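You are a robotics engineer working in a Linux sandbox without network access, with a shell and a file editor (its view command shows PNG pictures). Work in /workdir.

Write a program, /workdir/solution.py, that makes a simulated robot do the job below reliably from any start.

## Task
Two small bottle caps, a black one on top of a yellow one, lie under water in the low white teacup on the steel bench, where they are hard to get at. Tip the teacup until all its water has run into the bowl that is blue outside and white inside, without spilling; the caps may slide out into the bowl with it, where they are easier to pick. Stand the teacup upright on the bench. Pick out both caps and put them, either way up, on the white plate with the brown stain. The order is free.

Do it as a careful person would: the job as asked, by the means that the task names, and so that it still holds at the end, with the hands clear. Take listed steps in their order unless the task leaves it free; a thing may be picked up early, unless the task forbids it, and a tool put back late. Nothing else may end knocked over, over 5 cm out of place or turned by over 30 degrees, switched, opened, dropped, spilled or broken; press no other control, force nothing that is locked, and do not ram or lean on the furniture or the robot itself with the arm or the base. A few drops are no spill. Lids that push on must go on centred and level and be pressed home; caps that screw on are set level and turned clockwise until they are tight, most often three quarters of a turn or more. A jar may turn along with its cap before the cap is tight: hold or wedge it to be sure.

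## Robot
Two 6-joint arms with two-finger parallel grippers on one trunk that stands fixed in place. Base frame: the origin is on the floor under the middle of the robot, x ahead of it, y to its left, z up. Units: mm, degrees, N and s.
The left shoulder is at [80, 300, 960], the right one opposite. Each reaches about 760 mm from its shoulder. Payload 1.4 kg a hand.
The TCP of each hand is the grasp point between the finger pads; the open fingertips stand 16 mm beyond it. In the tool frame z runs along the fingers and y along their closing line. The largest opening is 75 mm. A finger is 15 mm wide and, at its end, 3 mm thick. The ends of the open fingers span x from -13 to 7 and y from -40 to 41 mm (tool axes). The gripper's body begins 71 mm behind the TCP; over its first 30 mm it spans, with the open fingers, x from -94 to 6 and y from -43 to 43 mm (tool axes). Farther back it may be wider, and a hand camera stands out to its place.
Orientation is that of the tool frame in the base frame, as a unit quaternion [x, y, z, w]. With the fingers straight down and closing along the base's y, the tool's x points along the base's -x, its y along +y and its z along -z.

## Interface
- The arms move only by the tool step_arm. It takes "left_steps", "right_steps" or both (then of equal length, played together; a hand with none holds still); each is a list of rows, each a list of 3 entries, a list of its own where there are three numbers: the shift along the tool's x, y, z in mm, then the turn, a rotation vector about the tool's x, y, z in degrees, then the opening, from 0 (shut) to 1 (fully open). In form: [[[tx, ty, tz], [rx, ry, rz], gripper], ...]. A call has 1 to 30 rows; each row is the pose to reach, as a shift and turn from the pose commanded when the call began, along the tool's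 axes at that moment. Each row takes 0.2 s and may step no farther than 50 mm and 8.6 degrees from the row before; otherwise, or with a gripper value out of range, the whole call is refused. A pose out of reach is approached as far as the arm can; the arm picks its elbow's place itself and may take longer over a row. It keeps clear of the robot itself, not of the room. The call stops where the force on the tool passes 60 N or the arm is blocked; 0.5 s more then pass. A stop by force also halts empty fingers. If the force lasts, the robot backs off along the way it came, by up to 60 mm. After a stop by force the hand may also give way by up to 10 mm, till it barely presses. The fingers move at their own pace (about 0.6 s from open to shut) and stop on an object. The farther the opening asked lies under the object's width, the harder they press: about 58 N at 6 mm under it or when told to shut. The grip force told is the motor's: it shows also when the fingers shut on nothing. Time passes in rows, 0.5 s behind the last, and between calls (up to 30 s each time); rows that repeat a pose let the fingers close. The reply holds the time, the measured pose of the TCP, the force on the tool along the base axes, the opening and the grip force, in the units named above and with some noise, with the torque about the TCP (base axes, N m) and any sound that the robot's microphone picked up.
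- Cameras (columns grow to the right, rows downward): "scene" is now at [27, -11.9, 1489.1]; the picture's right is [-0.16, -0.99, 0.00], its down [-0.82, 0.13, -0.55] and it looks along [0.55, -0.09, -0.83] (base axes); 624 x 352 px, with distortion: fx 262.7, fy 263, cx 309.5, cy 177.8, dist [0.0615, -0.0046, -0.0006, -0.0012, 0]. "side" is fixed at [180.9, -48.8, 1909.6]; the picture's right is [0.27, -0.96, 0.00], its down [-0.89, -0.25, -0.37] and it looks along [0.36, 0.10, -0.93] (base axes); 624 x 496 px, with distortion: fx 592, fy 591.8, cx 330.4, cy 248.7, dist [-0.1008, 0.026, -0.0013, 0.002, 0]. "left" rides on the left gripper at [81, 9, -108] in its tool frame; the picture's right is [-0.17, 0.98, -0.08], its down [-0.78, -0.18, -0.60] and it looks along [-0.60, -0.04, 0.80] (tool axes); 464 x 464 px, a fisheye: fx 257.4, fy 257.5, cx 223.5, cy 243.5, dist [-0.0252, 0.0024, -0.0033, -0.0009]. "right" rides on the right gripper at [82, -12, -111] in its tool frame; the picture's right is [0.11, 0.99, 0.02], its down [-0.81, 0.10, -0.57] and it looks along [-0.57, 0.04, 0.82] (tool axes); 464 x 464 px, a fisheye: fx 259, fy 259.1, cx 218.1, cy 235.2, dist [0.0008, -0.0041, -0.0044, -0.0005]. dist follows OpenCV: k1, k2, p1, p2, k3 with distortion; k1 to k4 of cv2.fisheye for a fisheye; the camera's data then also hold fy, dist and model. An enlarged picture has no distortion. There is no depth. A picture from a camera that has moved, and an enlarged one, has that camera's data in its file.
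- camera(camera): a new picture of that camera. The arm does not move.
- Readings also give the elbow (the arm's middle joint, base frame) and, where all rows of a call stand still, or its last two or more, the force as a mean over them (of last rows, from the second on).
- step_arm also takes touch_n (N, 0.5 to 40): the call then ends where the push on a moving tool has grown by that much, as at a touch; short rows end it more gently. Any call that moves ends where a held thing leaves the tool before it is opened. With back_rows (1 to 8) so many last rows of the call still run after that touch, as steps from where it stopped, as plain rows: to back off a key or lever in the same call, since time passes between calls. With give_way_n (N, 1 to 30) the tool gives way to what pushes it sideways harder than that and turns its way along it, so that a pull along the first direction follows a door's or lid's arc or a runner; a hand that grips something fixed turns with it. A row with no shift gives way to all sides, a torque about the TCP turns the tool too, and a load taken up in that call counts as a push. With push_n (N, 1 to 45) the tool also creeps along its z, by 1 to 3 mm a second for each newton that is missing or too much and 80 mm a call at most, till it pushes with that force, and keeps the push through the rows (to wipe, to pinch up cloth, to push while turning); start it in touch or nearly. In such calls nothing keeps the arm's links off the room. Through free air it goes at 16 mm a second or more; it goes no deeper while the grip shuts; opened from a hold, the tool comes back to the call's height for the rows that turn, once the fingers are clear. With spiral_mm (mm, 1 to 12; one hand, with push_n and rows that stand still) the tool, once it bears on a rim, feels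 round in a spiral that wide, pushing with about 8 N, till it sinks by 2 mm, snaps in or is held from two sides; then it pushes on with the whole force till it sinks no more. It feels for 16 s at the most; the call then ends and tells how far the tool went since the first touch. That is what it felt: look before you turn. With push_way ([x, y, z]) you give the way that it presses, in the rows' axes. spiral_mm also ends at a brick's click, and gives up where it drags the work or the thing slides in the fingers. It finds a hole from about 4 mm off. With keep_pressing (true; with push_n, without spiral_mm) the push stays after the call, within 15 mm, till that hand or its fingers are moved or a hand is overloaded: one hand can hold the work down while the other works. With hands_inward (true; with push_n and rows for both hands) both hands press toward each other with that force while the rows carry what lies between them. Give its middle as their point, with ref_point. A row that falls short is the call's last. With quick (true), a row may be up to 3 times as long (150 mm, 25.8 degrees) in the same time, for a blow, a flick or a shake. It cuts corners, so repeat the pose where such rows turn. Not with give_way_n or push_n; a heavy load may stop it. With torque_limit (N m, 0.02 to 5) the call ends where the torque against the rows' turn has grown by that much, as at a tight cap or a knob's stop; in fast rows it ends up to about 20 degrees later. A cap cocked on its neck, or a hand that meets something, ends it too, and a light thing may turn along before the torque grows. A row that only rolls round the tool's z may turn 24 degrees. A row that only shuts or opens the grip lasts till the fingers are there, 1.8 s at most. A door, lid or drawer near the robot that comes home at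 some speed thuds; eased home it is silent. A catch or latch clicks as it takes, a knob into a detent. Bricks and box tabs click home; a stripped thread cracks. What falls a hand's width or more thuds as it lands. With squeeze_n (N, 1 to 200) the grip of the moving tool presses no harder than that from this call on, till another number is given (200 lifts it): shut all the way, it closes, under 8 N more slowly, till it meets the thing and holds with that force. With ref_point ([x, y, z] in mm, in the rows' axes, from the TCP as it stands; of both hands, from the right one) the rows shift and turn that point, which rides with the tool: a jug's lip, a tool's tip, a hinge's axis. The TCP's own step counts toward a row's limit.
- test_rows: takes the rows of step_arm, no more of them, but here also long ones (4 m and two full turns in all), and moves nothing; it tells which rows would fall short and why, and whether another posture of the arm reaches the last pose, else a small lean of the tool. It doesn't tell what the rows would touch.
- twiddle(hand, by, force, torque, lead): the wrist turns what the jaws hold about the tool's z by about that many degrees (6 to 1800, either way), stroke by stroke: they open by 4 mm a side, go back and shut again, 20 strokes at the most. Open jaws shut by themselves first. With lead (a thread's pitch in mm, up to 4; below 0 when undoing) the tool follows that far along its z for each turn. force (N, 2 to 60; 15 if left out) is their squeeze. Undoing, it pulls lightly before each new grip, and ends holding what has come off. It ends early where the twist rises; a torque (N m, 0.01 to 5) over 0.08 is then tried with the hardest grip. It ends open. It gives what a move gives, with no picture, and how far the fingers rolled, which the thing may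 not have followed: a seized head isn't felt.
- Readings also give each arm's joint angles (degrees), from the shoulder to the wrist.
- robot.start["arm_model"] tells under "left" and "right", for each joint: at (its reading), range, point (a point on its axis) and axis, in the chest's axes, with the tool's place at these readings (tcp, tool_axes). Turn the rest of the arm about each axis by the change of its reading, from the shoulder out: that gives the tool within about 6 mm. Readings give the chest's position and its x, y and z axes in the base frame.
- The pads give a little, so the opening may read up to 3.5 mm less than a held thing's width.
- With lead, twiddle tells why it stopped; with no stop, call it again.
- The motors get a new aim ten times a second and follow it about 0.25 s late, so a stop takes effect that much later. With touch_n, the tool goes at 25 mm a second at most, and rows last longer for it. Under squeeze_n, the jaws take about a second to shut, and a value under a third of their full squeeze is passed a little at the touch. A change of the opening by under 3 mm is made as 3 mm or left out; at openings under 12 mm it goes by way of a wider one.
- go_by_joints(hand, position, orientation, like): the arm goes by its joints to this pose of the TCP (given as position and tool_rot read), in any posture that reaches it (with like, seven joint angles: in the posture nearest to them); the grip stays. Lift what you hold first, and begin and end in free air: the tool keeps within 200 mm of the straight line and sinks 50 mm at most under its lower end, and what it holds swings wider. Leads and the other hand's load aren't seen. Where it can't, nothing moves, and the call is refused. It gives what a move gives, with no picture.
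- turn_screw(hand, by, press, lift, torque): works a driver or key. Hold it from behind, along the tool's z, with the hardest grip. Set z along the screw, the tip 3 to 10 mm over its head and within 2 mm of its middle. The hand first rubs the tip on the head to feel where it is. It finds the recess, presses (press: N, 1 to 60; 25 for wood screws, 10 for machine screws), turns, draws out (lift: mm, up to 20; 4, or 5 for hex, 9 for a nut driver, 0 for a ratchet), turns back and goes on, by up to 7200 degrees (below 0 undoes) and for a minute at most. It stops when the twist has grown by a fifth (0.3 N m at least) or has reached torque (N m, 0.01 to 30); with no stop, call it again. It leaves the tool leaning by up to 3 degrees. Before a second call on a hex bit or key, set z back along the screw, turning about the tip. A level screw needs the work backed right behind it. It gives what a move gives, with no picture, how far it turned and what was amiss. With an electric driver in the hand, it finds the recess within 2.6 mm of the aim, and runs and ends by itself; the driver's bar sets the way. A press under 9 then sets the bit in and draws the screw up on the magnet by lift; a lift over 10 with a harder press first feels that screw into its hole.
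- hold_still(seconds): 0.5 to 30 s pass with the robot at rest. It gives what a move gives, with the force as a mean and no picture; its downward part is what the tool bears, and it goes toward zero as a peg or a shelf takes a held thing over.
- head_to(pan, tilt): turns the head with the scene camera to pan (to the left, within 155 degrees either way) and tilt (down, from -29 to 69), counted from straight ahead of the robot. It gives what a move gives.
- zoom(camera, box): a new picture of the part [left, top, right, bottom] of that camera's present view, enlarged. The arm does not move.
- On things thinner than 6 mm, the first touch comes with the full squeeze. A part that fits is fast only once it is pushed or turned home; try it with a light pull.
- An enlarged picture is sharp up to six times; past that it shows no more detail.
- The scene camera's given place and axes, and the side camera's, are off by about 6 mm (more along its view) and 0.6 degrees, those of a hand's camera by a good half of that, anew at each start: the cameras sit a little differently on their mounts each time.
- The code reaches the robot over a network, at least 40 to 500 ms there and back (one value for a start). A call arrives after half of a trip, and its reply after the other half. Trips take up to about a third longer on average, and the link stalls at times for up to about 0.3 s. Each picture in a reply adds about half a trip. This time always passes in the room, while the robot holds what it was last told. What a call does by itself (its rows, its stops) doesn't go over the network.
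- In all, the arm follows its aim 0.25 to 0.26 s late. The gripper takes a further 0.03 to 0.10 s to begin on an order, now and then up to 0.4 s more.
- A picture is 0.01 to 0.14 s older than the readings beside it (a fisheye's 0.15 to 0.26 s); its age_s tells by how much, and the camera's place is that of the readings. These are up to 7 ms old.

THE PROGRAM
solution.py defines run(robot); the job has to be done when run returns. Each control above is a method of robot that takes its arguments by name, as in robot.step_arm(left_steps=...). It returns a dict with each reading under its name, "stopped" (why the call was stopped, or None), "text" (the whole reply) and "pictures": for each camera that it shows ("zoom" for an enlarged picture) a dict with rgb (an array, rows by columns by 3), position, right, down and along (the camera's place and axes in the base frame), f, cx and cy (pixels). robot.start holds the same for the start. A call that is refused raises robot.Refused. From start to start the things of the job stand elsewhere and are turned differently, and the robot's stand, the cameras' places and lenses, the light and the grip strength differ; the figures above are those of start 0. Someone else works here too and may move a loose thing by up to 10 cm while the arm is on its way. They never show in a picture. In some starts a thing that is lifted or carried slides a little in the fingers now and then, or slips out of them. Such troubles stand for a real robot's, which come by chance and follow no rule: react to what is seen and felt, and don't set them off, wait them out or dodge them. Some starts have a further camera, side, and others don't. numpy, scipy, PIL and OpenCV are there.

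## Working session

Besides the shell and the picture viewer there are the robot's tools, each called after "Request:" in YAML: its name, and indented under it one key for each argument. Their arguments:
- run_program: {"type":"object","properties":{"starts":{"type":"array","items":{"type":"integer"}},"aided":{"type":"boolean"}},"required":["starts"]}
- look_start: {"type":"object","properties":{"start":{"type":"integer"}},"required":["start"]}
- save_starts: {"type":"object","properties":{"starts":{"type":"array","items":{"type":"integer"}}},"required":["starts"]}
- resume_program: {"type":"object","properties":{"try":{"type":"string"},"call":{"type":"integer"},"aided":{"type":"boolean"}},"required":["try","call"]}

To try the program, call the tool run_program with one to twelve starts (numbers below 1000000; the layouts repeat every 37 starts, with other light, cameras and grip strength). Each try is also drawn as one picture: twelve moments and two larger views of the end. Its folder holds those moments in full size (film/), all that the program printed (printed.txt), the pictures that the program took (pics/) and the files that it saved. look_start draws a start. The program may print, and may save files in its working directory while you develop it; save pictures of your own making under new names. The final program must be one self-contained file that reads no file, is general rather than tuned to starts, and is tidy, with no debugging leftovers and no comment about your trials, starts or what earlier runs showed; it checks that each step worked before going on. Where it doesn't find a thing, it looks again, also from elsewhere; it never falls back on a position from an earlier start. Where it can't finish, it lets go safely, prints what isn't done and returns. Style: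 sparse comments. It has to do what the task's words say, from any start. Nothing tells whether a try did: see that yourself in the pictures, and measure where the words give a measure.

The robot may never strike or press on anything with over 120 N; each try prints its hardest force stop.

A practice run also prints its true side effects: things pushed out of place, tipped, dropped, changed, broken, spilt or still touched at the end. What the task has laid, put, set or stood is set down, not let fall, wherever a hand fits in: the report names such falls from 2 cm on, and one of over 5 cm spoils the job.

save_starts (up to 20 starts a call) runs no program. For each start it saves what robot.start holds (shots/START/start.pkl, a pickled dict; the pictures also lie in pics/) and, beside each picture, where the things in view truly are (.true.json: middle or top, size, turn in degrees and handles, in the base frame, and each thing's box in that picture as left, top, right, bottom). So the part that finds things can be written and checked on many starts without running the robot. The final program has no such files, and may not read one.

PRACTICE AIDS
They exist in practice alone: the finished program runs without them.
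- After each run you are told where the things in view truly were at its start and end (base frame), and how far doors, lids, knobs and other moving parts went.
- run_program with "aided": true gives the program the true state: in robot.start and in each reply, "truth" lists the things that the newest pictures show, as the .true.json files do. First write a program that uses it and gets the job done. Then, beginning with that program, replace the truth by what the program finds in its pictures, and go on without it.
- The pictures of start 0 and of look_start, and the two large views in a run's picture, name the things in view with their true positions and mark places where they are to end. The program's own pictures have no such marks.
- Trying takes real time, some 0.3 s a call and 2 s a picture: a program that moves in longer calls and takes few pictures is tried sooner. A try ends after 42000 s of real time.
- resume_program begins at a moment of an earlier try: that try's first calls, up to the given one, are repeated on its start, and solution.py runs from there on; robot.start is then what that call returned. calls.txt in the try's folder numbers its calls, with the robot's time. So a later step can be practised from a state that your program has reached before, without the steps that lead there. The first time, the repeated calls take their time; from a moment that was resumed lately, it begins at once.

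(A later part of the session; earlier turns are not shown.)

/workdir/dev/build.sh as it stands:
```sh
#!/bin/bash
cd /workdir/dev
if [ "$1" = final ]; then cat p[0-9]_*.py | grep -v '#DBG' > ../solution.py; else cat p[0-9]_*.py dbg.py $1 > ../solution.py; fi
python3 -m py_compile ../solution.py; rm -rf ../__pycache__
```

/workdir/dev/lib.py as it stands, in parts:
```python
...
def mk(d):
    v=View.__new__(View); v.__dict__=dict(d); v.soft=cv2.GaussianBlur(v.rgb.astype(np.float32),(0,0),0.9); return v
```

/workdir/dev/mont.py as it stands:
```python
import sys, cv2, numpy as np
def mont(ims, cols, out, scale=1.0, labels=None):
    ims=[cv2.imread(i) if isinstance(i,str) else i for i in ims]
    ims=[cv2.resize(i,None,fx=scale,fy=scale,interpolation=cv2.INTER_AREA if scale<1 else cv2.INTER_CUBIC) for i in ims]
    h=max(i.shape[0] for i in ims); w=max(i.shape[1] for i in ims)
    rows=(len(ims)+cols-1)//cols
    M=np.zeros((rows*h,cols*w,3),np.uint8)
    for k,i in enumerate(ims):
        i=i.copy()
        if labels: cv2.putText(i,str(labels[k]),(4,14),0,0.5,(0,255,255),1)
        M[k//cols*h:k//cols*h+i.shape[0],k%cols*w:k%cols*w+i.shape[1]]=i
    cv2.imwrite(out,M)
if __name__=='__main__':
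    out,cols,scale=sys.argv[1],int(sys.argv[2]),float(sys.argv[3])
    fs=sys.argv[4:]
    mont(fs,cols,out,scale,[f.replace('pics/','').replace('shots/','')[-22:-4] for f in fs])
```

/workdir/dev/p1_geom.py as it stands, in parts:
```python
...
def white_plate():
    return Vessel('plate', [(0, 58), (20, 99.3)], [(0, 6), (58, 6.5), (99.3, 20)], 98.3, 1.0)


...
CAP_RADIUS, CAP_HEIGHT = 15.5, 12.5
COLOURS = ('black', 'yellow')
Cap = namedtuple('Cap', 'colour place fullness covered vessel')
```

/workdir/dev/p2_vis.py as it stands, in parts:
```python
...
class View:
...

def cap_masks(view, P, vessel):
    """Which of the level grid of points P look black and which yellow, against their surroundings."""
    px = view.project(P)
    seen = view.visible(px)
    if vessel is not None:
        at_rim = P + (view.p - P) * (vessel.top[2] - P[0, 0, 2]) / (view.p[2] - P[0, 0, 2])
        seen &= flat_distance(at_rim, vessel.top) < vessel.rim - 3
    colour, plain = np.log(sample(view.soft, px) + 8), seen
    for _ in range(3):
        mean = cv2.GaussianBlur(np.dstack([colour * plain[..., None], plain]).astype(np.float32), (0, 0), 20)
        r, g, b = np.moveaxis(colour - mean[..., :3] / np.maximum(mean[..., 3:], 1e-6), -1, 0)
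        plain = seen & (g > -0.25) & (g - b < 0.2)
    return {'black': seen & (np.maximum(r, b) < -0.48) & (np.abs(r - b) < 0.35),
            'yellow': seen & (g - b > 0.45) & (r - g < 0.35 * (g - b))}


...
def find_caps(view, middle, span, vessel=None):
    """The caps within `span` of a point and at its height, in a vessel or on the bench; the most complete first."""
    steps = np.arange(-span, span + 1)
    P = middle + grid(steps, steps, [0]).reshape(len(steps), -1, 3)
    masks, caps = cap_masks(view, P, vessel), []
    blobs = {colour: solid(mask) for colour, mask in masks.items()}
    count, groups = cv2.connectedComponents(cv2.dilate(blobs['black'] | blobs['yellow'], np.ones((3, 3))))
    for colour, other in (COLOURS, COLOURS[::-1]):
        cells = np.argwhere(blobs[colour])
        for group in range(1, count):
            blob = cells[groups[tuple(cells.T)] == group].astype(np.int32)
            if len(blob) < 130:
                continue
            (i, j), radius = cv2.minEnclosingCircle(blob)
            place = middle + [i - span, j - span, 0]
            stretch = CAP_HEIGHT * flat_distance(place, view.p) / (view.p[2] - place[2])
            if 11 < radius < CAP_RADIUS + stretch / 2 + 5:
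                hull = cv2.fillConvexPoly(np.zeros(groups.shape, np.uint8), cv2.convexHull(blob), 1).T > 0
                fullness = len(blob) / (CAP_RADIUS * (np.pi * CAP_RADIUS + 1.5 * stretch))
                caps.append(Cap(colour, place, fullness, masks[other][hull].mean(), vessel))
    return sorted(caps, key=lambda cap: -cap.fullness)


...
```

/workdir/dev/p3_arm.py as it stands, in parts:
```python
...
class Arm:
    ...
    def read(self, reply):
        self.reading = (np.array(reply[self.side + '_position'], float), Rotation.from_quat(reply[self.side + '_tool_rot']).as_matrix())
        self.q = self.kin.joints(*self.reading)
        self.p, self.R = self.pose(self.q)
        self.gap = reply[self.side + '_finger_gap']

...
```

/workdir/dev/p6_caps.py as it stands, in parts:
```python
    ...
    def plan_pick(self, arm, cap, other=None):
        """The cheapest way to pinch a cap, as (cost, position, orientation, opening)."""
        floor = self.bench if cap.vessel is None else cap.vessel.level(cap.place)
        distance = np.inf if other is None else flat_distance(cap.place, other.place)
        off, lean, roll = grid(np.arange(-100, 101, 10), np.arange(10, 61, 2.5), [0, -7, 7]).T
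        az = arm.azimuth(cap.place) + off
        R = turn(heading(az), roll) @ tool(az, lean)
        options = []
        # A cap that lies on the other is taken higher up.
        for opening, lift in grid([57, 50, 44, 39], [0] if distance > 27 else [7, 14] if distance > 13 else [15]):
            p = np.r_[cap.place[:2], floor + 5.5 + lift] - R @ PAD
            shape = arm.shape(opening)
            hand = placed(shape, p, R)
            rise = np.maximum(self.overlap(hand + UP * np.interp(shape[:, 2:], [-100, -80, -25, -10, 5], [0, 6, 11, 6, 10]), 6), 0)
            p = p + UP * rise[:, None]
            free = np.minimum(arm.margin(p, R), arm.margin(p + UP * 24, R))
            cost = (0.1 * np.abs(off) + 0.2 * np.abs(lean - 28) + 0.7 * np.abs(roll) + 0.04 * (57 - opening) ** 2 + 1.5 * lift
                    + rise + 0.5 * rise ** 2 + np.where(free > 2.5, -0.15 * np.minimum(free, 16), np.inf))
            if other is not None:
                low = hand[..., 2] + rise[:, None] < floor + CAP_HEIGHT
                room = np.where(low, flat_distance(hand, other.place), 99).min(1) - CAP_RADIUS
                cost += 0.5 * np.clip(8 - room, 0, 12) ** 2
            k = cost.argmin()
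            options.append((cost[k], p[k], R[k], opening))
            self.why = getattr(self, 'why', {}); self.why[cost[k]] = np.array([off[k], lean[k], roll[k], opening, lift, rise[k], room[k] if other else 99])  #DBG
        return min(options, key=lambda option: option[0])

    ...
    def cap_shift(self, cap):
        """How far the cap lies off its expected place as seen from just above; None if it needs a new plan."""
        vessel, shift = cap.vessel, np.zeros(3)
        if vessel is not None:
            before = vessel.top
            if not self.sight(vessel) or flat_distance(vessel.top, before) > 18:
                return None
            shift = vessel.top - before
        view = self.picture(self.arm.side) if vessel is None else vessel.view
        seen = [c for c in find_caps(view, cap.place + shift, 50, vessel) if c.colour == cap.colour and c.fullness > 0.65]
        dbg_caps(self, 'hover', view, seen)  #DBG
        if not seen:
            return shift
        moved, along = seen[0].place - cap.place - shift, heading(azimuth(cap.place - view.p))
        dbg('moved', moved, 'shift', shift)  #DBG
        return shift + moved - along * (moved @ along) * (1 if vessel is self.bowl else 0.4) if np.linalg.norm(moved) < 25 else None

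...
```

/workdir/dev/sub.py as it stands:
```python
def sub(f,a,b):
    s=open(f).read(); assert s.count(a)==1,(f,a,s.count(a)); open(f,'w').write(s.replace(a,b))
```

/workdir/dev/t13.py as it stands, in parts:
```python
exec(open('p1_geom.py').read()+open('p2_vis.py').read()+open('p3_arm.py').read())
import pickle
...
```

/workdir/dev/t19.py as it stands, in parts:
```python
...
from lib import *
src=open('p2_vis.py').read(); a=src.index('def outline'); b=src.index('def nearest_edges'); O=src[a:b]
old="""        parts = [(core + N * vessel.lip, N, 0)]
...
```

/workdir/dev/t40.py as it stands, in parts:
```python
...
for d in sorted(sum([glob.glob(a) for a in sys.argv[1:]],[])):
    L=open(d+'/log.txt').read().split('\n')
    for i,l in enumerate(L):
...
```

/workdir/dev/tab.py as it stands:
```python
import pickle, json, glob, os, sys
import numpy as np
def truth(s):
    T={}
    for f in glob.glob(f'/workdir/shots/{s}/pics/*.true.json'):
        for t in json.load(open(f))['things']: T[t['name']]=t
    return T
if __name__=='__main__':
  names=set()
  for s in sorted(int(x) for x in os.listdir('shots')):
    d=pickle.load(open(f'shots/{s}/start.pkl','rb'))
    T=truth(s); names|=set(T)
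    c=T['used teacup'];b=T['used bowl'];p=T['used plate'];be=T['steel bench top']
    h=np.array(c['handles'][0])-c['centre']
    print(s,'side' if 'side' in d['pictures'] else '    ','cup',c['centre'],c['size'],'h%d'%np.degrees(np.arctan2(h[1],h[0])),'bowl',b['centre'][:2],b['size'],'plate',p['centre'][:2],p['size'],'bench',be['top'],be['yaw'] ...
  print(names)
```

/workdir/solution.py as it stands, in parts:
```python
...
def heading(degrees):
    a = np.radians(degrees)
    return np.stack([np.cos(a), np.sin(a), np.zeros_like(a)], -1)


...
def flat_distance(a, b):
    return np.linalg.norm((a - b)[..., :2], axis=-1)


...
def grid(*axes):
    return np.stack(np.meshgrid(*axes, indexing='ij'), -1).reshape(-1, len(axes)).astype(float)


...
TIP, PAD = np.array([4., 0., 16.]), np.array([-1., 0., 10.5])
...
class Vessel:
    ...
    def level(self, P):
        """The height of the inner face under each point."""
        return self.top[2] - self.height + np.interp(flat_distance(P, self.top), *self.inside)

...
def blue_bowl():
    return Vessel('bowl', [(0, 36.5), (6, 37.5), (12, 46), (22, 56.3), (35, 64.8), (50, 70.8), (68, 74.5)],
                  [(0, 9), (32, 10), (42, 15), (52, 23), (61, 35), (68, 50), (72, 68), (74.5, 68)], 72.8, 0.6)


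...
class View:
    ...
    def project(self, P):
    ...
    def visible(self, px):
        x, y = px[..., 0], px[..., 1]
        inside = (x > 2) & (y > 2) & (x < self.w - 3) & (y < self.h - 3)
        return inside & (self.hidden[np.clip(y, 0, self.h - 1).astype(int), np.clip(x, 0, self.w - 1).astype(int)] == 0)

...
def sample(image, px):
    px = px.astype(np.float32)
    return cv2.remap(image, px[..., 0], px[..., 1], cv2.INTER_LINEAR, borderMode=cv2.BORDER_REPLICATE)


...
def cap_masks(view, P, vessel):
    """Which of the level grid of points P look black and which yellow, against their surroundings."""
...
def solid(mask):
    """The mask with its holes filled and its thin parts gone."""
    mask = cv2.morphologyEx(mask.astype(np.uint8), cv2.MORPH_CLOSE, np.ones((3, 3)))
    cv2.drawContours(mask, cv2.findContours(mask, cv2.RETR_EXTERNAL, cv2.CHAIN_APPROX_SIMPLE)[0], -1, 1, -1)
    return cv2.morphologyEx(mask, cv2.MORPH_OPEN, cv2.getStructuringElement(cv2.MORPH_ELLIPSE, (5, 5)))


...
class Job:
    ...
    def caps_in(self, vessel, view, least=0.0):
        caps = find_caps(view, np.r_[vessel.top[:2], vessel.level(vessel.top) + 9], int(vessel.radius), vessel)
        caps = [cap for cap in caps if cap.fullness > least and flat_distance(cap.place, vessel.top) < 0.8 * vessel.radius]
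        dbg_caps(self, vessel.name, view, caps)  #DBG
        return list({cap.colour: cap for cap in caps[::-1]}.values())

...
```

View /tmp/m.png

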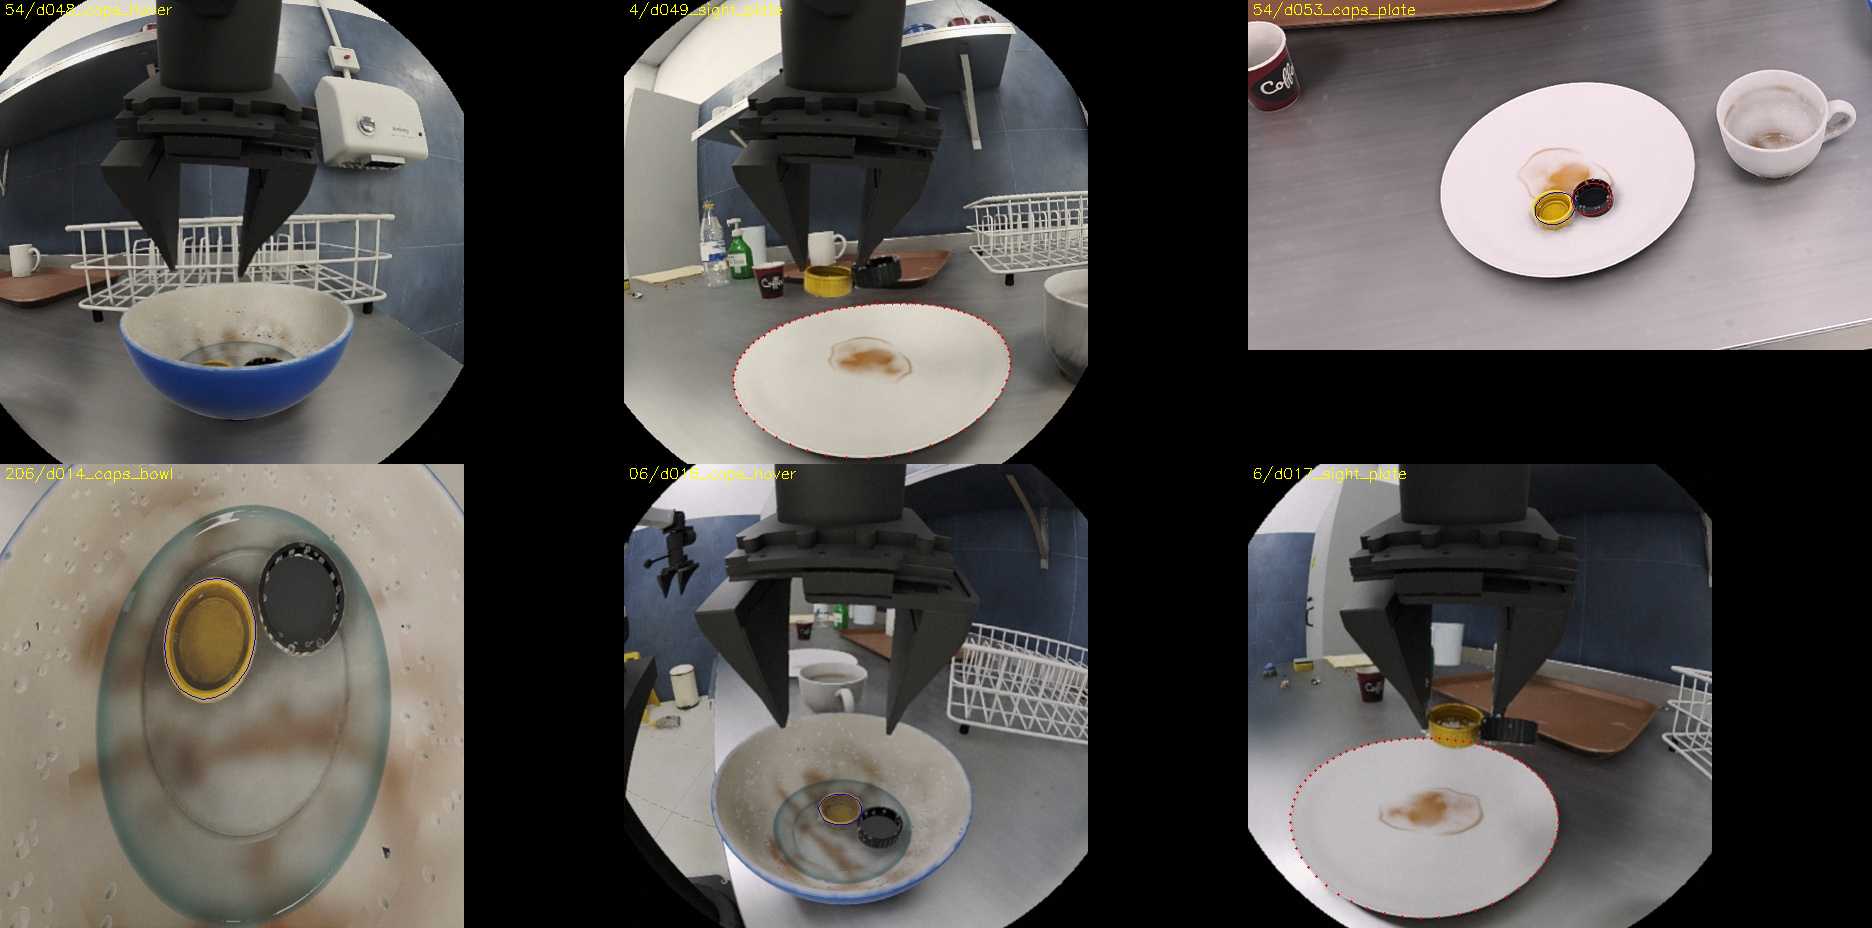

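```bash
cd /workdir/dev && cat lib.py && cat > t50.py <<'E'
import sys,pickle,glob; sys.path.insert(0,'/workdir')
from lib import *
import solution as S, numpy as np, cv2
np.set_printoptions(precision=2,suppress=True,linewidth=200)
def rel(view,P,vessel):
    px=view.project(P); seen=view.visible(px)
    at_rim = P + (view.p - P) * (vessel.top[2] - P[0, 0, 2]) / (view.p[2] - P[0, 0, 2])
    seen &= S.flat_distance(at_rim, vessel.top) < vessel.rim - 3
    colour, plain = np.log(S.sample(view.soft, px) + 8), seen
    for _ in range(3):
        mean = cv2.GaussianBlur(np.dstack([colour * plain[..., None], plain]).astype(np.float32), (0, 0), 20)
        r, g, b = np.moveaxis(colour - mean[..., :3] / np.maximum(mean[..., 3:], 1e-6), -1, 0)
        plain = seen & (g > -0.25) & (g - b < 0.2)
    return r,g,b,seen,S.sample(view.soft,px)
if __name__=='__main__':
    d=pickle.load(open('/workdir/runs/031_start206/d014_caps_bowl.pkl','rb'))
    view=mk(d['view']); v=S.blue_bowl(); v.top=d['tops'][1]
    mid=np.r_[v.top[:2],v.level(v.top)+9]; steps=np.arange(-74,75)
    P=mid+S.grid(steps,steps,[0]).reshape(len(steps),-1,3)
    r,g,b,seen,im=rel(view,P,v)
    m=S.cap_masks(view,P,v)
    out=np.hstack([im[...,::-1],np.dstack([m['black']*255,S.solid(m['black'])*255,m['yellow']*255]),np.dstack([np.clip(255+200*np.maximum(r,b),0,255)]*3)]).astype(np.uint8)
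    cv2.imwrite('/tmp/m.png',cv2.resize(out,None,fx=3,fy=3,interpolation=0))
E
python3 t50.py
```

```text
import pickle,glob,sys,time
exec(''.join(l for f in sorted(glob.glob('/workdir/dev/p[0-9]_*.py')) for l in open(f) if '#DBG' not in l))
from mont import mont
from tab import truth
np.set_printoptions(suppress=True, linewidth=200, precision=1)
def mk(d):
    v=View.__new__(View); v.__dict__=dict(d); v.soft=cv2.GaussianBlur(v.rgb.astype(np.float32),(0,0),0.9); return v
```

View /tmp/m.png

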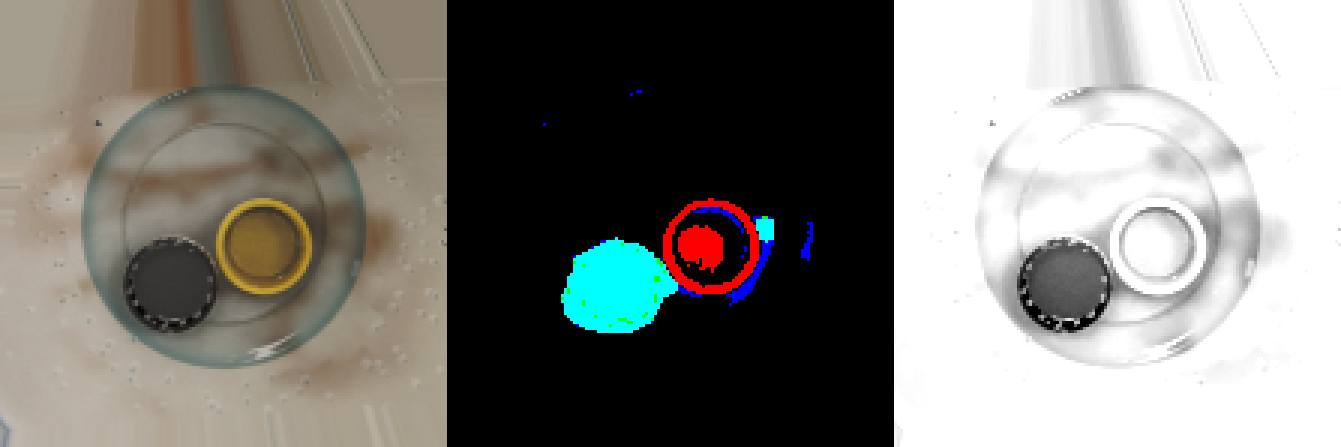

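```bash
cd /workdir/dev && cat > t51.py <<'E'
from lib import *
import t50
fs=[f for f in sorted(glob.glob('/workdir/runs/0[123]*/d*_caps_bowl.pkl')) if f.split('/')[3][:3] in('015','016','017','018','019','020','021','023','024','030','031')]
print(len(fs)); tiles=[]
for f in fs:
    d=pickle.load(open(f,'rb')); view=mk(d['view']); v=blue_bowl(); v.top=d['tops'][1]
    mid=np.r_[v.top[:2],v.level(v.top)+9]; steps=np.arange(-74,75)
    P=mid+grid(steps,steps,[0]).reshape(len(steps),-1,3)
    r,g,b,seen,im=t50.rel(view,P,v); m=cap_masks(view,P,v); s=solid(m['black'])
    if s.sum()<100: continue
    caps=[c for c in find_caps(view,mid,74,v) if c.colour=='black']
    (i,j),rad=cv2.minEnclosingCircle(np.argwhere(s).astype(np.int32))
    dk=np.maximum(r,b)[s>0]
    st=CAP_HEIGHT*flat_distance(mid,view.p)/(view.p[2]-mid[2])
    print(f.split('/')[3],f[-18:-14],len(caps),'rad %.1f st %.1f'%(rad,st),'full',[round(c.fullness,2) for c in caps],'dark %.2f %.2f %.2f'%tuple(np.percentile(dk,[20,50,80])))
E
python3 t51.py | sed 's/np.float64//g'
```

```text
139
015_start0 d010 1 rad 39.7 st 5.5 full [(0.98)] dark -1.16 -0.69 -0.61
015_start4 d010 1 rad 19.3 st 6.0 full [(1.02)] dark -1.39 -0.86 -0.77
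016_start113 d010 1 rad 11.9 st 3.4 full [(0.2)] dark -1.00 -0.81 -0.57
016_start113 d017 1 rad 16.2 st 3.8 full [(0.98)] dark -1.08 -0.81 -0.74
016_start117 d010 1 rad 20.2 st 4.8 full [(1.16)] dark -0.98 -0.67 -0.58
016_start117 d016 1 rad 19.7 st 4.7 full [(1.05)] dark -1.07 -0.69 -0.61
016_start117 d023 1 rad 17.8 st 4.7 full [(1.01)] dark -1.14 -0.75 -0.68
016_start118 d010 1 rad 19.5 st 4.7 full [(1.06)] dark -1.08 -0.64 -0.56
016_start118 d017 1 rad 17.3 st 4.9 full [(0.96)] dark -1.14 -0.65 -0.60
016_start119 d010 1 rad 17.3 st 4.2 full [(0.9)] dark -1.04 -0.99 -0.85
016_start119 d017 1 rad 15.7 st 4.2 full [(0.86)] dark -1.08 -1.05 -0.84
016_start120 d010 1 rad 17.3 st 5.2 full [(0.97)] dark -1.13 -1.07 -0.96
016_start120 d017 1 rad 16.8 st 2.4 full [(0.98)] dark -1.09 -1.05 -0.97
019_start114 d011 1 rad 20.3 st 7.0 full [(1.11)] dark -1.23 -0.76 -0.67
019_start114 d018 1 rad 20.9 st 4.1 full [(1.07)] dark -1.03 -0.77 -0.71
019_start121 d011 1 rad 18.7 st 2.6 full [(0.96)] dark -1.15 -1.10 -0.88
019_start122 d011 1 rad 16.1 st 4.3 full [(0.89)] dark -1.26 -1.20 -1.16
019_start123 d011 1 rad 17.0 st 2.4 full [(0.96)] dark -0.89 -0.76 -0.71
019_start124 d011 1 rad 18.4 st 4.7 full [(0.94)] dark -1.13 -1.09 -1.05
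019_start124 d018 1 rad 17.4 st 4.6 full [(0.92)] dark -1.16 -1.13 -1.08
019_start125 d011 1 rad 19.7 st 4.7 full [(1.09)] dark -0.99 -0.77 -0.70
019_start125 d018 1 rad 20.7 st 4.7 full [(1.15)] dark -0.97 -0.82 -0.69
019_start126 d011 1 rad 17.1 st 5.0 full [(0.93)] dark -1.14 -1.10 -1.04
019_start127 d011 1 rad 16.4 st 5.7 full [(0.86)] dark -1.09 -1.03 -0.97
019_start127 d018 1 rad 17.0 st 6.0 full [(0.9)] dark -1.12 -1.09 -0.91
019_start128 d011 1 rad 16.4 st 5.1 full [(0.88)] dark -1.03 -0.98 -0.93
019_start128 d018 1 rad 17.0 st 4.9 full [(0.93)] dark -1.06 -1.03 -0.99
019_start129 d011 1 rad 17.7 st 3.5 full [(0.96)] dark -1.02 -0.97 -0.87
019_start129 d018 1 rad 17.0 st 3.4 full [(0.97)] dark -1.05 -1.02 -0.90
023_start130 d014 0 rad 9.9 st 3.6 full [] dark -0.94 -0.78 -0.55
023_start130 d023 1 rad 16.7 st 3.7 full [(0.95)] dark -1.01 -0.73 -0.67
023_start131 d014 1 rad 12.9 st 4.8 full [(0.27)] dark -1.03 -0.83 -0.60
023_start131 d023 1 rad 20.4 st 4.8 full [(1.02)] dark -1.01 -0.78 -0.72
023_start132 d014 1 rad 16.7 st 1.4 full [(0.97)] dark -0.79 -0.63 -0.54
023_start133 d014 1 rad 17.7 st 5.6 full [(0.91)] dark -1.14 -1.10 -1.07
023_start134 d014 1 rad 17.3 st 1.3 full [(1.03)] dark -1.17 -1.09 -0.92
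023_start134 d023 1 rad 17.2 st 3.7 full [(0.94)] dark -1.17 -1.13 -0.97
023_start135 d014 1 rad 17.6 st 3.9 full [(0.93)] dark -0.92 -0.88 -0.84
023_start135 d023 1 rad 17.0 st 3.9 full [(0.94)] dark -0.96 -0.93 -0.89
023_start136 d014 1 rad 16.2 st 1.4 full [(0.99)] dark -0.84 -0.75 -0.69
023_start136 d023 1 rad 16.5 st 1.3 full [(1.0)] dark -1.42 -1.29 -0.90
023_start137 d014 1 rad 15.8 st 5.2 full [(0.62)] dark -0.70 -0.65 -0.62
023_start137 d023 1 rad 16.7 st 5.2 full [(0.93)] dark -1.13 -1.10 -1.06
023_start138 d014 1 rad 18.1 st 4.3 full [(1.01)] dark -1.03 -0.79 -0.72
023_start138 d023 1 rad 17.5 st 4.1 full [(1.01)] dark -1.42 -1.25 -0.92
024_start139 d018 1 rad 15.5 st 2.4 full [(0.5)] dark -1.08 -1.06 -1.03
024_start139 d026 1 rad 17.9 st 5.4 full [(0.96)] dark -1.16 -1.13 -0.83
024_start139 d034 1 rad 18.3 st 5.2 full [(0.98)] dark -1.16 -1.12 -0.81
024_start139 d042 1 rad 16.3 st 5.2 full [(0.92)] dark -0.86 -0.69 -0.63
024_start140 d014 0 rad 34.0 st 5.2 full [] dark -1.18 -1.12 -0.62
024_start140 d022 1 rad 18.5 st 5.2 full [(1.11)] dark -1.25 -1.19 -0.72
024_start141 d014 1 rad 16.7 st 4.1 full [(0.93)] dark -1.08 -1.02 -0.96
024_start142 d022 1 rad 17.7 st 6.1 full [(0.98)] dark -1.30 -0.84 -0.75
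030_start144 d014 0 rad 10.5 st 4.8 full [] dark -0.97 -0.70 -0.68
030_start144 d023 1 rad 16.1 st 4.2 full [(0.93)] dark -1.05 -0.79 -0.75
030_start145 d014 1 rad 16.6 st 5.9 full [(0.81)] dark -1.17 -1.13 -1.08
030_start146 d014 1 rad 16.7 st 6.4 full [(0.9)] dark -1.07 -1.01 -0.95
030_start146 d023 1 rad 16.9 st 6.4 full [(0.92)] dark -1.13 -1.07 -1.02
030_start154 d014 1 rad 17.2 st 5.5 full [(0.94)] dark -1.30 -1.26 -1.17
030_start176 d014 1 rad 17.2 st 4.5 full [(0.97)] dark -0.97 -0.95 -0.87
030_start200 d014 1 rad 18.9 st 5.9 full [(1.01)] dark -1.13 -0.69 -0.57
030_start200 d023 1 rad 24.9 st 6.2 full [(1.11)] dark -1.17 -0.73 -0.61
030_start201 d014 1 rad 19.4 st 5.6 full [(0.9)] dark -1.28 -1.19 -0.78
030_start201 d023 1 rad 16.6 st 5.7 full [(0.89)] dark -1.03 -0.99 -0.89
030_start202 d014 1 rad 17.8 st 5.1 full [(1.02)] dark -1.20 -0.74 -0.70
030_start202 d023 1 rad 17.8 st 4.9 full [(1.01)] dark -1.30 -0.88 -0.76
030_start203 d020 0 rad 12.5 st 1.1 full [] dark -1.07 -0.99 -0.59
030_start203 d029 1 rad 16.0 st 3.4 full [(0.88)] dark -1.02 -1.00 -0.95
030_start204 d018 1 rad 17.7 st 6.8 full [(0.92)] dark -1.07 -1.00 -0.92
030_start204 d026 1 rad 16.0 st 6.5 full [(0.85)] dark -1.04 -0.99 -0.96
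030_start205 d014 1 rad 17.3 st 5.1 full [(0.96)] dark -0.98 -0.92 -0.85
030_start205 d023 1 rad 17.3 st 5.0 full [(0.98)] dark -1.05 -1.01 -0.94
031_start147 d014 1 rad 17.1 st 3.8 full [(0.96)] dark -1.09 -0.77 -0.70
031_start154 d014 1 rad 16.3 st 5.6 full [(0.89)] dark -1.01 -0.69 -0.59
031_start154 d022 1 rad 17.8 st 5.5 full [(0.93)] dark -1.03 -0.69 -0.60
031_start154 d030 1 rad 17.0 st 5.4 full [(0.93)] dark -1.02 -0.70 -0.61
031_start154 d038 1 rad 16.8 st 5.6 full [(0.93)] dark -0.97 -0.70 -0.61
031_start154 d046 1 rad 17.5 st 5.4 full [(1.0)] dark -0.99 -0.67 -0.59
031_start191 d014 1 rad 20.7 st 4.6 full [(1.01)] dark -0.85 -0.57 -0.51
031_start191 d023 1 rad 17.4 st 4.6 full [(1.03)] dark -0.89 -0.65 -0.57
031_start191 d031 1 rad 16.8 st 4.7 full [(0.97)] dark -0.86 -0.64 -0.55
031_start191 d039 1 rad 16.9 st 4.9 full [(0.98)] dark -0.87 -0.61 -0.54
031_start191 d047 1 rad 16.6 st 4.7 full [(0.97)] dark -0.88 -0.64 -0.56
031_start206 d014 0 rad 37.8 st 1.0 full [] dark -0.92 -0.82 -0.64
031_start207 d014 1 rad 17.3 st 5.3 full [(0.92)] dark -1.02 -1.00 -0.96
031_start208 d018 1 rad 20.3 st 1.1 full [(1.27)] dark -1.00 -0.83 -0.58
031_start208 d027 1 rad 15.4 st 3.8 full [(0.87)] dark -1.06 -0.98 -0.60
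031_start209 d014 1 rad 12.9 st 7.0 full [(0.17)] dark -1.05 -0.73 -0.55
031_start209 d023 1 rad 17.5 st 7.1 full [(0.93)] dark -1.06 -0.80 -0.72
031_start210 d014 1 rad 18.9 st 1.3 full [(1.12)] dark -0.82 -0.70 -0.53
031_start210 d023 1 rad 19.0 st 1.3 full [(1.1)] dark -0.90 -0.82 -0.66
031_start211 d014 1 rad 15.5 st 5.4 full [(0.75)] dark -1.07 -1.01 -0.97
031_start211 d023 1 rad 15.8 st 5.4 full [(0.87)] dark -1.10 -1.06 -1.03
031_start212 d014 1 rad 18.1 st 4.0 full [(0.98)] dark -1.10 -0.70 -0.64
031_start212 d023 1 rad 16.0 st 3.6 full [(0.95)] dark -0.87 -0.74 -0.67
031_start213 d018 0 rad 22.8 st 5.4 full [] dark -1.18 -0.91 -0.58
031_start213 d027 1 rad 16.1 st 5.1 full [(0.86)] dark -1.09 -1.05 -0.67
031_start214 d014 1 rad 21.6 st 5.6 full [(1.24)] dark -0.99 -0.66 -0.59
031_start214 d023 1 rad 18.8 st 5.6 full [(1.06)] dark -1.13 -0.75 -0.68
```

```bash
cd /workdir/dev && cp p2_vis.py /tmp/p2_old.py && python3 - <<'E'
from sub import sub
sub('p2_vis.py','''    """Which of the level grid of points P look black and which yellow, against their surroundings."""''',
'''    """How black and how yellow the level grid of points P looks against its surroundings; over 1 counts as a cap."""''')
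sub('p2_vis.py','def cap_masks(','def cap_tones(')
sub('p2_vis.py','''    return {'black': seen & (np.maximum(r, b) < -0.48) & (np.abs(r - b) < 0.35),
            'yellow': seen & (g - b > 0.45) & (r - g < 0.35 * (g - b))}''',
'''    return {'black': np.maximum(r, b) / -0.48 * (seen & (np.abs(r - b) < 0.35)),
            'yellow': (g - b) / 0.45 * (seen & (r - g < 0.35 * (g - b)))}''')
s=open('p2_vis.py').read()
a=s.index("    masks, caps = cap_masks(view, P, vessel), []"); b=s.index("    return sorted(caps, key=lambda cap: -cap.fullness)")
s=s[:a]+'''    tones, caps = cap_tones(view, P, vessel), []
    count, groups = cv2.connectedComponents(cv2.dilate(solid(tones['black'] > 1) | solid(tones['yellow'] > 1), np.ones((3, 3))))
    for colour, other in (COLOURS, COLOURS[::-1]):
        # The stricter levels shed the shadows that lie beside a cap in a vessel.
        levels = [np.argwhere(solid(tones[colour] > level)) for level in ((1,) if vessel is None else (1, 1.12, 1.25, 1.4))]
        for group in range(1, count):
            blobs = [cells[groups[tuple(cells.T)] == group].astype(np.int32) for cells in levels]
            radius = 0
            for blob in (blob for blob in blobs if len(blob) >= 130):
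                (i, j), radius = cv2.minEnclosingCircle(blob)
                place = middle + [i - span, j - span, 0]
                stretch = CAP_HEIGHT * flat_distance(place, view.p) / (view.p[2] - place[2])
                if radius < CAP_RADIUS + stretch / 4 + 1.5:
                    break
            if 11 < radius < CAP_RADIUS + stretch / 2 + 5:
                hull = cv2.fillConvexPoly(np.zeros(groups.shape, np.uint8), cv2.convexHull(blob), 1).T > 0
                fullness = len(blob) / (CAP_RADIUS * (np.pi * CAP_RADIUS + 1.5 * stretch))
                caps.append(Cap(colour, place, fullness, (tones[other][hull] > 1).mean(), vessel))
'''+s[b:]
open('p2_vis.py','w').write(s)
E
cat > t52.py <<'E'
from lib import *
O={}; exec(open('p1_geom.py').read()+open('/tmp/p2_old.py').read(),O)
fs=[f for k in ('bowl','plate','hover') for f in sorted(glob.glob('/workdir/runs/0[123]*/d*_caps_%s.pkl'%k)) if f.split('/')[3][:3] in('015','016','017','018','019','020','021','023','024','025','030','031')]
tiles=[]
for f in fs:
    d=pickle.load(open(f,'rb')); view=mk(d['view'])
    v=white_plate() if 'plate' in f else blue_bowl(); v.top=d['tops'][2 if 'plate' in f else 1]
    mid=np.r_[v.top[:2],v.level(v.top)+9]
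    A={c.colour:c for c in O['find_caps'](view,mid,74,v)[::-1]}; B={c.colour:c for c in find_caps(view,mid,74,v)[::-1]}
    if set(A)!=set(B) or any(flat_distance(A[k].place,B[k].place)>1.2 or abs(A[k].fullness-B[k].fullness)>.12 for k in A):
        steps=np.arange(-50,50.1,.5); P=mid+grid(steps,steps,[0]).reshape(len(steps),-1,3)
        im=np.ascontiguousarray(sample(view.soft,view.project(P))[...,::-1].astype(np.uint8))
        for S,col in((A,(0,0,255)),(B,(0,255,0))):
            for c in S.values():
                u=(c.place-mid+50)*2; cv2.circle(im,(int(u[1]*8),int(u[0]*8)),31*8,col,1,cv2.LINE_AA,3)
        cv2.putText(im,f.split('/')[3][9:]+f[-9:-4]+' '+' '.join('%.2f>%.2f'%(A[k].fullness if k in A else 0,B[k].fullness if k in B else 0) for k in COLOURS if (k in A)!=(k in B) or k in A and A[k].fullness!=B[k].fullness),(2,12),0,.4,(0,0,0))
        tiles.append(im)
print(len(fs),len(tiles))
while len(tiles)%9: tiles.append(tiles[0]*0)
cv2.imwrite('/tmp/m.png',np.vstack([np.hstack(tiles[i:i+9]) for i in range(0,min(len(tiles),63),9)]))
E
python3 t52.py
```

```text
484 44
```

View /tmp/m.png

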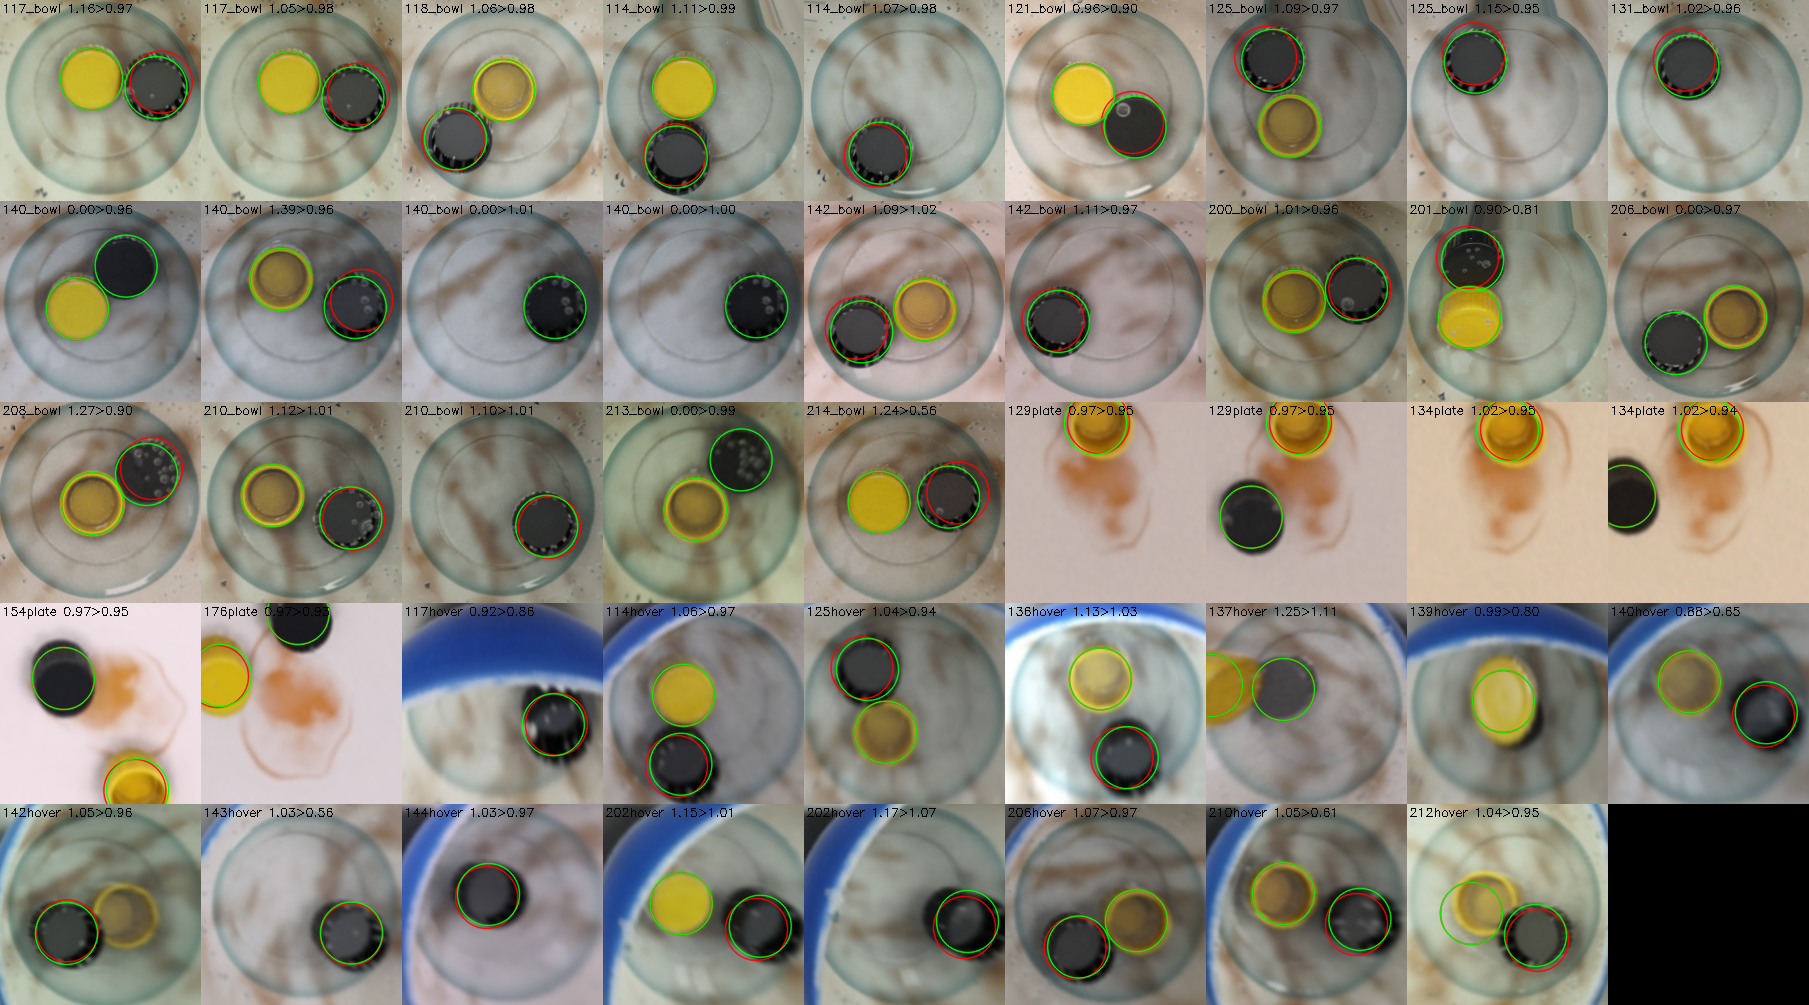

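```bash
cd /workdir/dev && python3 - <<'E'
from sub import sub
sub('p2_vis.py','''                hull = cv2.fillConvexPoly(''','''                blob = blobs[0][np.linalg.norm(blobs[0] - (i, j), axis=1) < radius]
                hull = cv2.fillConvexPoly(''')
E
cat > t53.py <<'E'
from lib import *
import t50
fs=[f for k in ('bowl',) for f in sorted(glob.glob('/workdir/runs/0[123]*/d*_caps_%s.pkl'%k)) if f.split('/')[3][:3] in('015','016','017','018','019','020','021','023','024','025','030','031')]
tiles=[]
for f in fs:
    d=pickle.load(open(f,'rb')); view=mk(d['view'])
    v=white_plate() if 'plate' in f else blue_bowl(); v.top=d['tops'][2 if 'plate' in f else 1]
    mid=np.r_[v.top[:2],v.level(v.top)+9]
    steps=np.arange(-74,75); P=mid+grid(steps,steps,[0]).reshape(len(steps),-1,3)
    T=cap_tones(view,P,v)['yellow']
    a=[int(solid(T>l).sum()) for l in (.5,.6,.7,.8,.9,1,1.1,1.2,1.4,1.7)]
    if a[0]>50 and (a[-2]<.8*a[3] or a[2]>1.1*a[5]): print(f.split('/')[3],f[-18:-14],a)
E
python3 t53.py
```

```text
023_start132 d014 [280, 279, 267, 266, 265, 241, 88, 0, 0, 0]
023_start134 d014 [880, 871, 862, 856, 846, 840, 835, 823, 0, 0]
030_start154 d014 [150, 139, 131, 131, 42, 41, 39, 26, 0, 0]
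031_start154 d014 [803, 796, 787, 784, 779, 770, 763, 756, 75, 0]
031_start154 d022 [823, 818, 813, 804, 799, 791, 779, 302, 26, 0]
031_start154 d030 [827, 821, 813, 799, 789, 787, 781, 780, 24, 0]
031_start154 d038 [824, 816, 811, 800, 793, 783, 777, 776, 42, 0]
```

```bash
cd /workdir/dev && sed -i "s/for k in ('bowl',)/for k in ('plate',)/; s/if a\[0\]>50 and (a\[-2\]<.8\*a\[3\] or a\[2\]>1.1\*a\[5\])/if a[2]>1.22*a[5]+10/" t53.py && python3 t53.py
```

```text
(no output)
```

```bash
cd /workdir/dev && python3 - <<'E'
from sub import sub
sub('p2_vis.py','(g - b) / 0.45','(g - b) / 0.39')
sub('p6_caps.py','''        off, lean, roll = grid(np.arange(-100, 101, 10), np.arange(10, 61, 2.5), [0, -7, 7]).T
''','''        off, lean, roll, ahead = grid(np.arange(-100, 101, 10), np.arange(10, 61, 2.5), [0, -7, 7], [0, 5, 9]).T
''')
sub('p6_caps.py','''floor + 5.5 + lift] - R @ PAD''','''floor + 5.5 + lift] + heading(az) * ahead[:, None] - R @ PAD''')
sub('p6_caps.py','''                    + rise + 0.5 * rise ** 2 +''','''                    + 0.15 * ahead ** 2 + rise + 0.5 * rise ** 2 +''')
sub('p6_caps.py','''room[k] if other else 99])''','''room[k] if other else 99, ahead[k]])''')
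E
cat t15.py | head -20; ./build.sh; cat > t54.py <<'E'
import sys; sys.path.insert(0,'/workdir')
import pickle,glob,time,re
from solution import *
import solution as S
S.dbg=lambda *a:None
def mk(d):
    v=View.__new__(View); v.__dict__=dict(d); v.soft=cv2.GaussianBlur(v.rgb.astype(np.float32),(0,0),0.9); return v
class Rb: start=pickle.load(open('/workdir/shots/6/start.pkl','rb'))
for f in sorted(sum([glob.glob('/workdir/runs/'+a+'/d*_caps_bowl.pkl') for a in sys.argv[1:]],[])):
    d=pickle.load(open(f,'rb')); job=Job(Rb()); job.bench=d['bench']
    for v,t in zip(job.vessels,d['tops']): v.top=t
    L=open(f.rsplit('/',1)[0]+'/log.txt').read(); L=L[:L.index('\n%d caps bowl'%int(f[-17:-14]))]
    x=np.array(re.findall(r'cal \[(.*?)\]',L)[-1].split(),float); job.arm.offsets,job.arm.origin=x[:6],x[6:]
    caps=job.caps_in(job.bowl,mk(d['view'])) if not setattr(S,'dbg_caps',lambda *a:None) else 0
    for c in caps:
        o=[k for k in caps if k is not c]; t=time.time()
        r=job.plan_pick(job.arm,c,o[0] if o else None)
        print(f.split('/')[3],f[-18:-14],c.colour,'%.1f'%r[0],job.why[r[0]],'%.2fs'%(time.time()-t))
E
python3 t54.py '031_start154' '031_start191' 030_start154 031_start20[6-9]
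```

```text
from lib import *
class FR:
    def __init__(s,n): s.start=pickle.load(open(f'/workdir/shots/{n}/start.pkl','rb'))
def mkjob(s):
    j=Job(FR(s)); T=truth(s); j.bench=T['steel bench top']['top'][2]
    c=T['used teacup']; j.handle=c['yaw']
    j.cup.top=np.array(c['centre'])+UP*31-heading(c['yaw'])*12; j.bowl.top=np.array(T['used bowl']['centre'])+UP*34; j.plate.top=np.array(T['used plate']['centre'])+UP*10
    return j
if __name__=='__main__':
  for s in (6,4,9,28,0,21,34,3,29):
    j=mkjob(s); out=[]
    for a in range(0,180,30):
        az=j.arm.azimuth(j.bowl.top)
        c=[Cap(col,j.bowl.top-UP*50+heading(az+a)*16*k,1,0,j.bowl) for col,k in zip(COLOURS,(1,-1))]
        out.append('%d/%d/%d'%(min(j.plan_pick(c[0],c[1])[0],999),min(j.plan_pick(c[1],c[0])[0],999),min(999,max(j.plan_pick(x,None)[0] for x in c))))
    t=time.time(); o,R=j.plan_lay(8.5,tool(0,28)[2],[]); o2,R2=j.plan_lay(8.5,tool(0,28)[2],[o+R@PAD])
    print(s,out,o+R@PAD,round(angle(R[:,2],-UP)),o2+R2@PAD,round(angle(R2[:,2],-UP)))
030_start154 d014 black 69.4 [ 0.  42.5  0.  50.   0.  10.1 99.   5. ] 0.33s
030_start154 d023 yellow 66.5 [ 0.  45.   7.  39.   0.   7.4 99.   9. ] 0.30s
031_start154 d014 yellow 114.7 [ 0.  42.5  7.  39.   0.  11.2  3.7  9. ] 0.37s
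031_start154 d014 black 148.8 [-10.   42.5  -7.   39.    0.   12.3   0.6   9. ] 0.37s
031_start154 d022 yellow 108.4 [ 0.  42.5  7.  44.   0.  11.4  4.7  9. ] 0.37s
031_start154 d022 black 196.6 [20.  42.5 -7.  39.   0.  14.6 -1.1  9. ] 0.37s
031_start154 d030 yellow 121.9 [10.  45.   7.  39.   0.  12.3  7.   9. ] 0.37s
031_start154 d030 black 127.4 [-10.   42.5  -7.   39.    0.   12.3   2.7   5. ] 0.37s
031_start154 d038 yellow 117.1 [10.  45.   7.  39.   0.  12.   7.7  9. ] 0.37s
031_start154 d038 black 141.7 [-10.   42.5  -7.   39.    0.   12.3   0.4   5. ] 0.37s
031_start154 d046 yellow 78.1 [20.  47.5  7.  44.   0.   8.3  4.5  9. ] 0.37s
031_start154 d046 black 149.0 [ 0.  42.5 -7.  39.   0.  12.9  1.5  9. ] 0.39s
031_start191 d014 yellow 13.9 [-20.   47.5   0.   50.    0.    1.7   9.    5. ] 0.38s
031_start191 d014 black 175.8 [-10.   42.5   7.   39.    0.   13.   -1.6   9. ] 0.37s
031_start191 d023 black 98.4 [-10.   40.    7.   39.    0.   10.5  99.    9. ] 0.31s
031_start191 d031 black 118.0 [ 0.  42.5  7.  39.   0.  12.2 99.   9. ] 0.30s
031_start191 d039 black 63.5 [ 0.  40.   0.  39.   0.   7.7 99.   9. ] 0.30s
031_start191 d047 black 81.1 [ 0. 40. -7. 39.  0.  9. 99.  9.] 0.30s
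031_start206 d014 black 7.5 [-40.   27.5   0.   50.    0.    1.9   8.    0. ] 0.37s
031_start206 d014 yellow 12.0 [80.  27.5  0.  50.   0.   1.3  5.9  0. ] 0.37s
031_start207 d014 black 3.8 [10.  17.5  0.  50.   0.   0.8 14.6  0. ] 0.37s
031_start207 d014 yellow 4.4 [60.  27.5  0.  57.   0.   0.6  7.8  0. ] 0.37s
031_start207 d023 yellow 4.5 [60.  27.5  0.  57.   0.   0.6 99.   0. ] 0.31s
031_start208 d018 black 18.1 [-60.   20.    0.   44.    0.    0.6  13.1   5. ] 0.36s
031_start208 d018 yellow 2.1 [-40.   27.5   0.   57.    0.    0.4  10.    0. ] 0.37s
031_start208 d027 black -0.3 [ 0.  27.5  0.  50.   0.   0.  99.   0. ] 0.31s
031_start209 d014 black 21.6 [50.  20.  -7.  50.   7.   0.  10.9  0. ] 0.73s
031_start209 d014 yellow 11.6 [10.  27.5  0.  57.   7.   1.4  8.5  0. ] 0.74s
031_start209 d023 black 8.6 [-60.   30.    0.   50.    0.    1.3  99.    0. ] 0.31s
```

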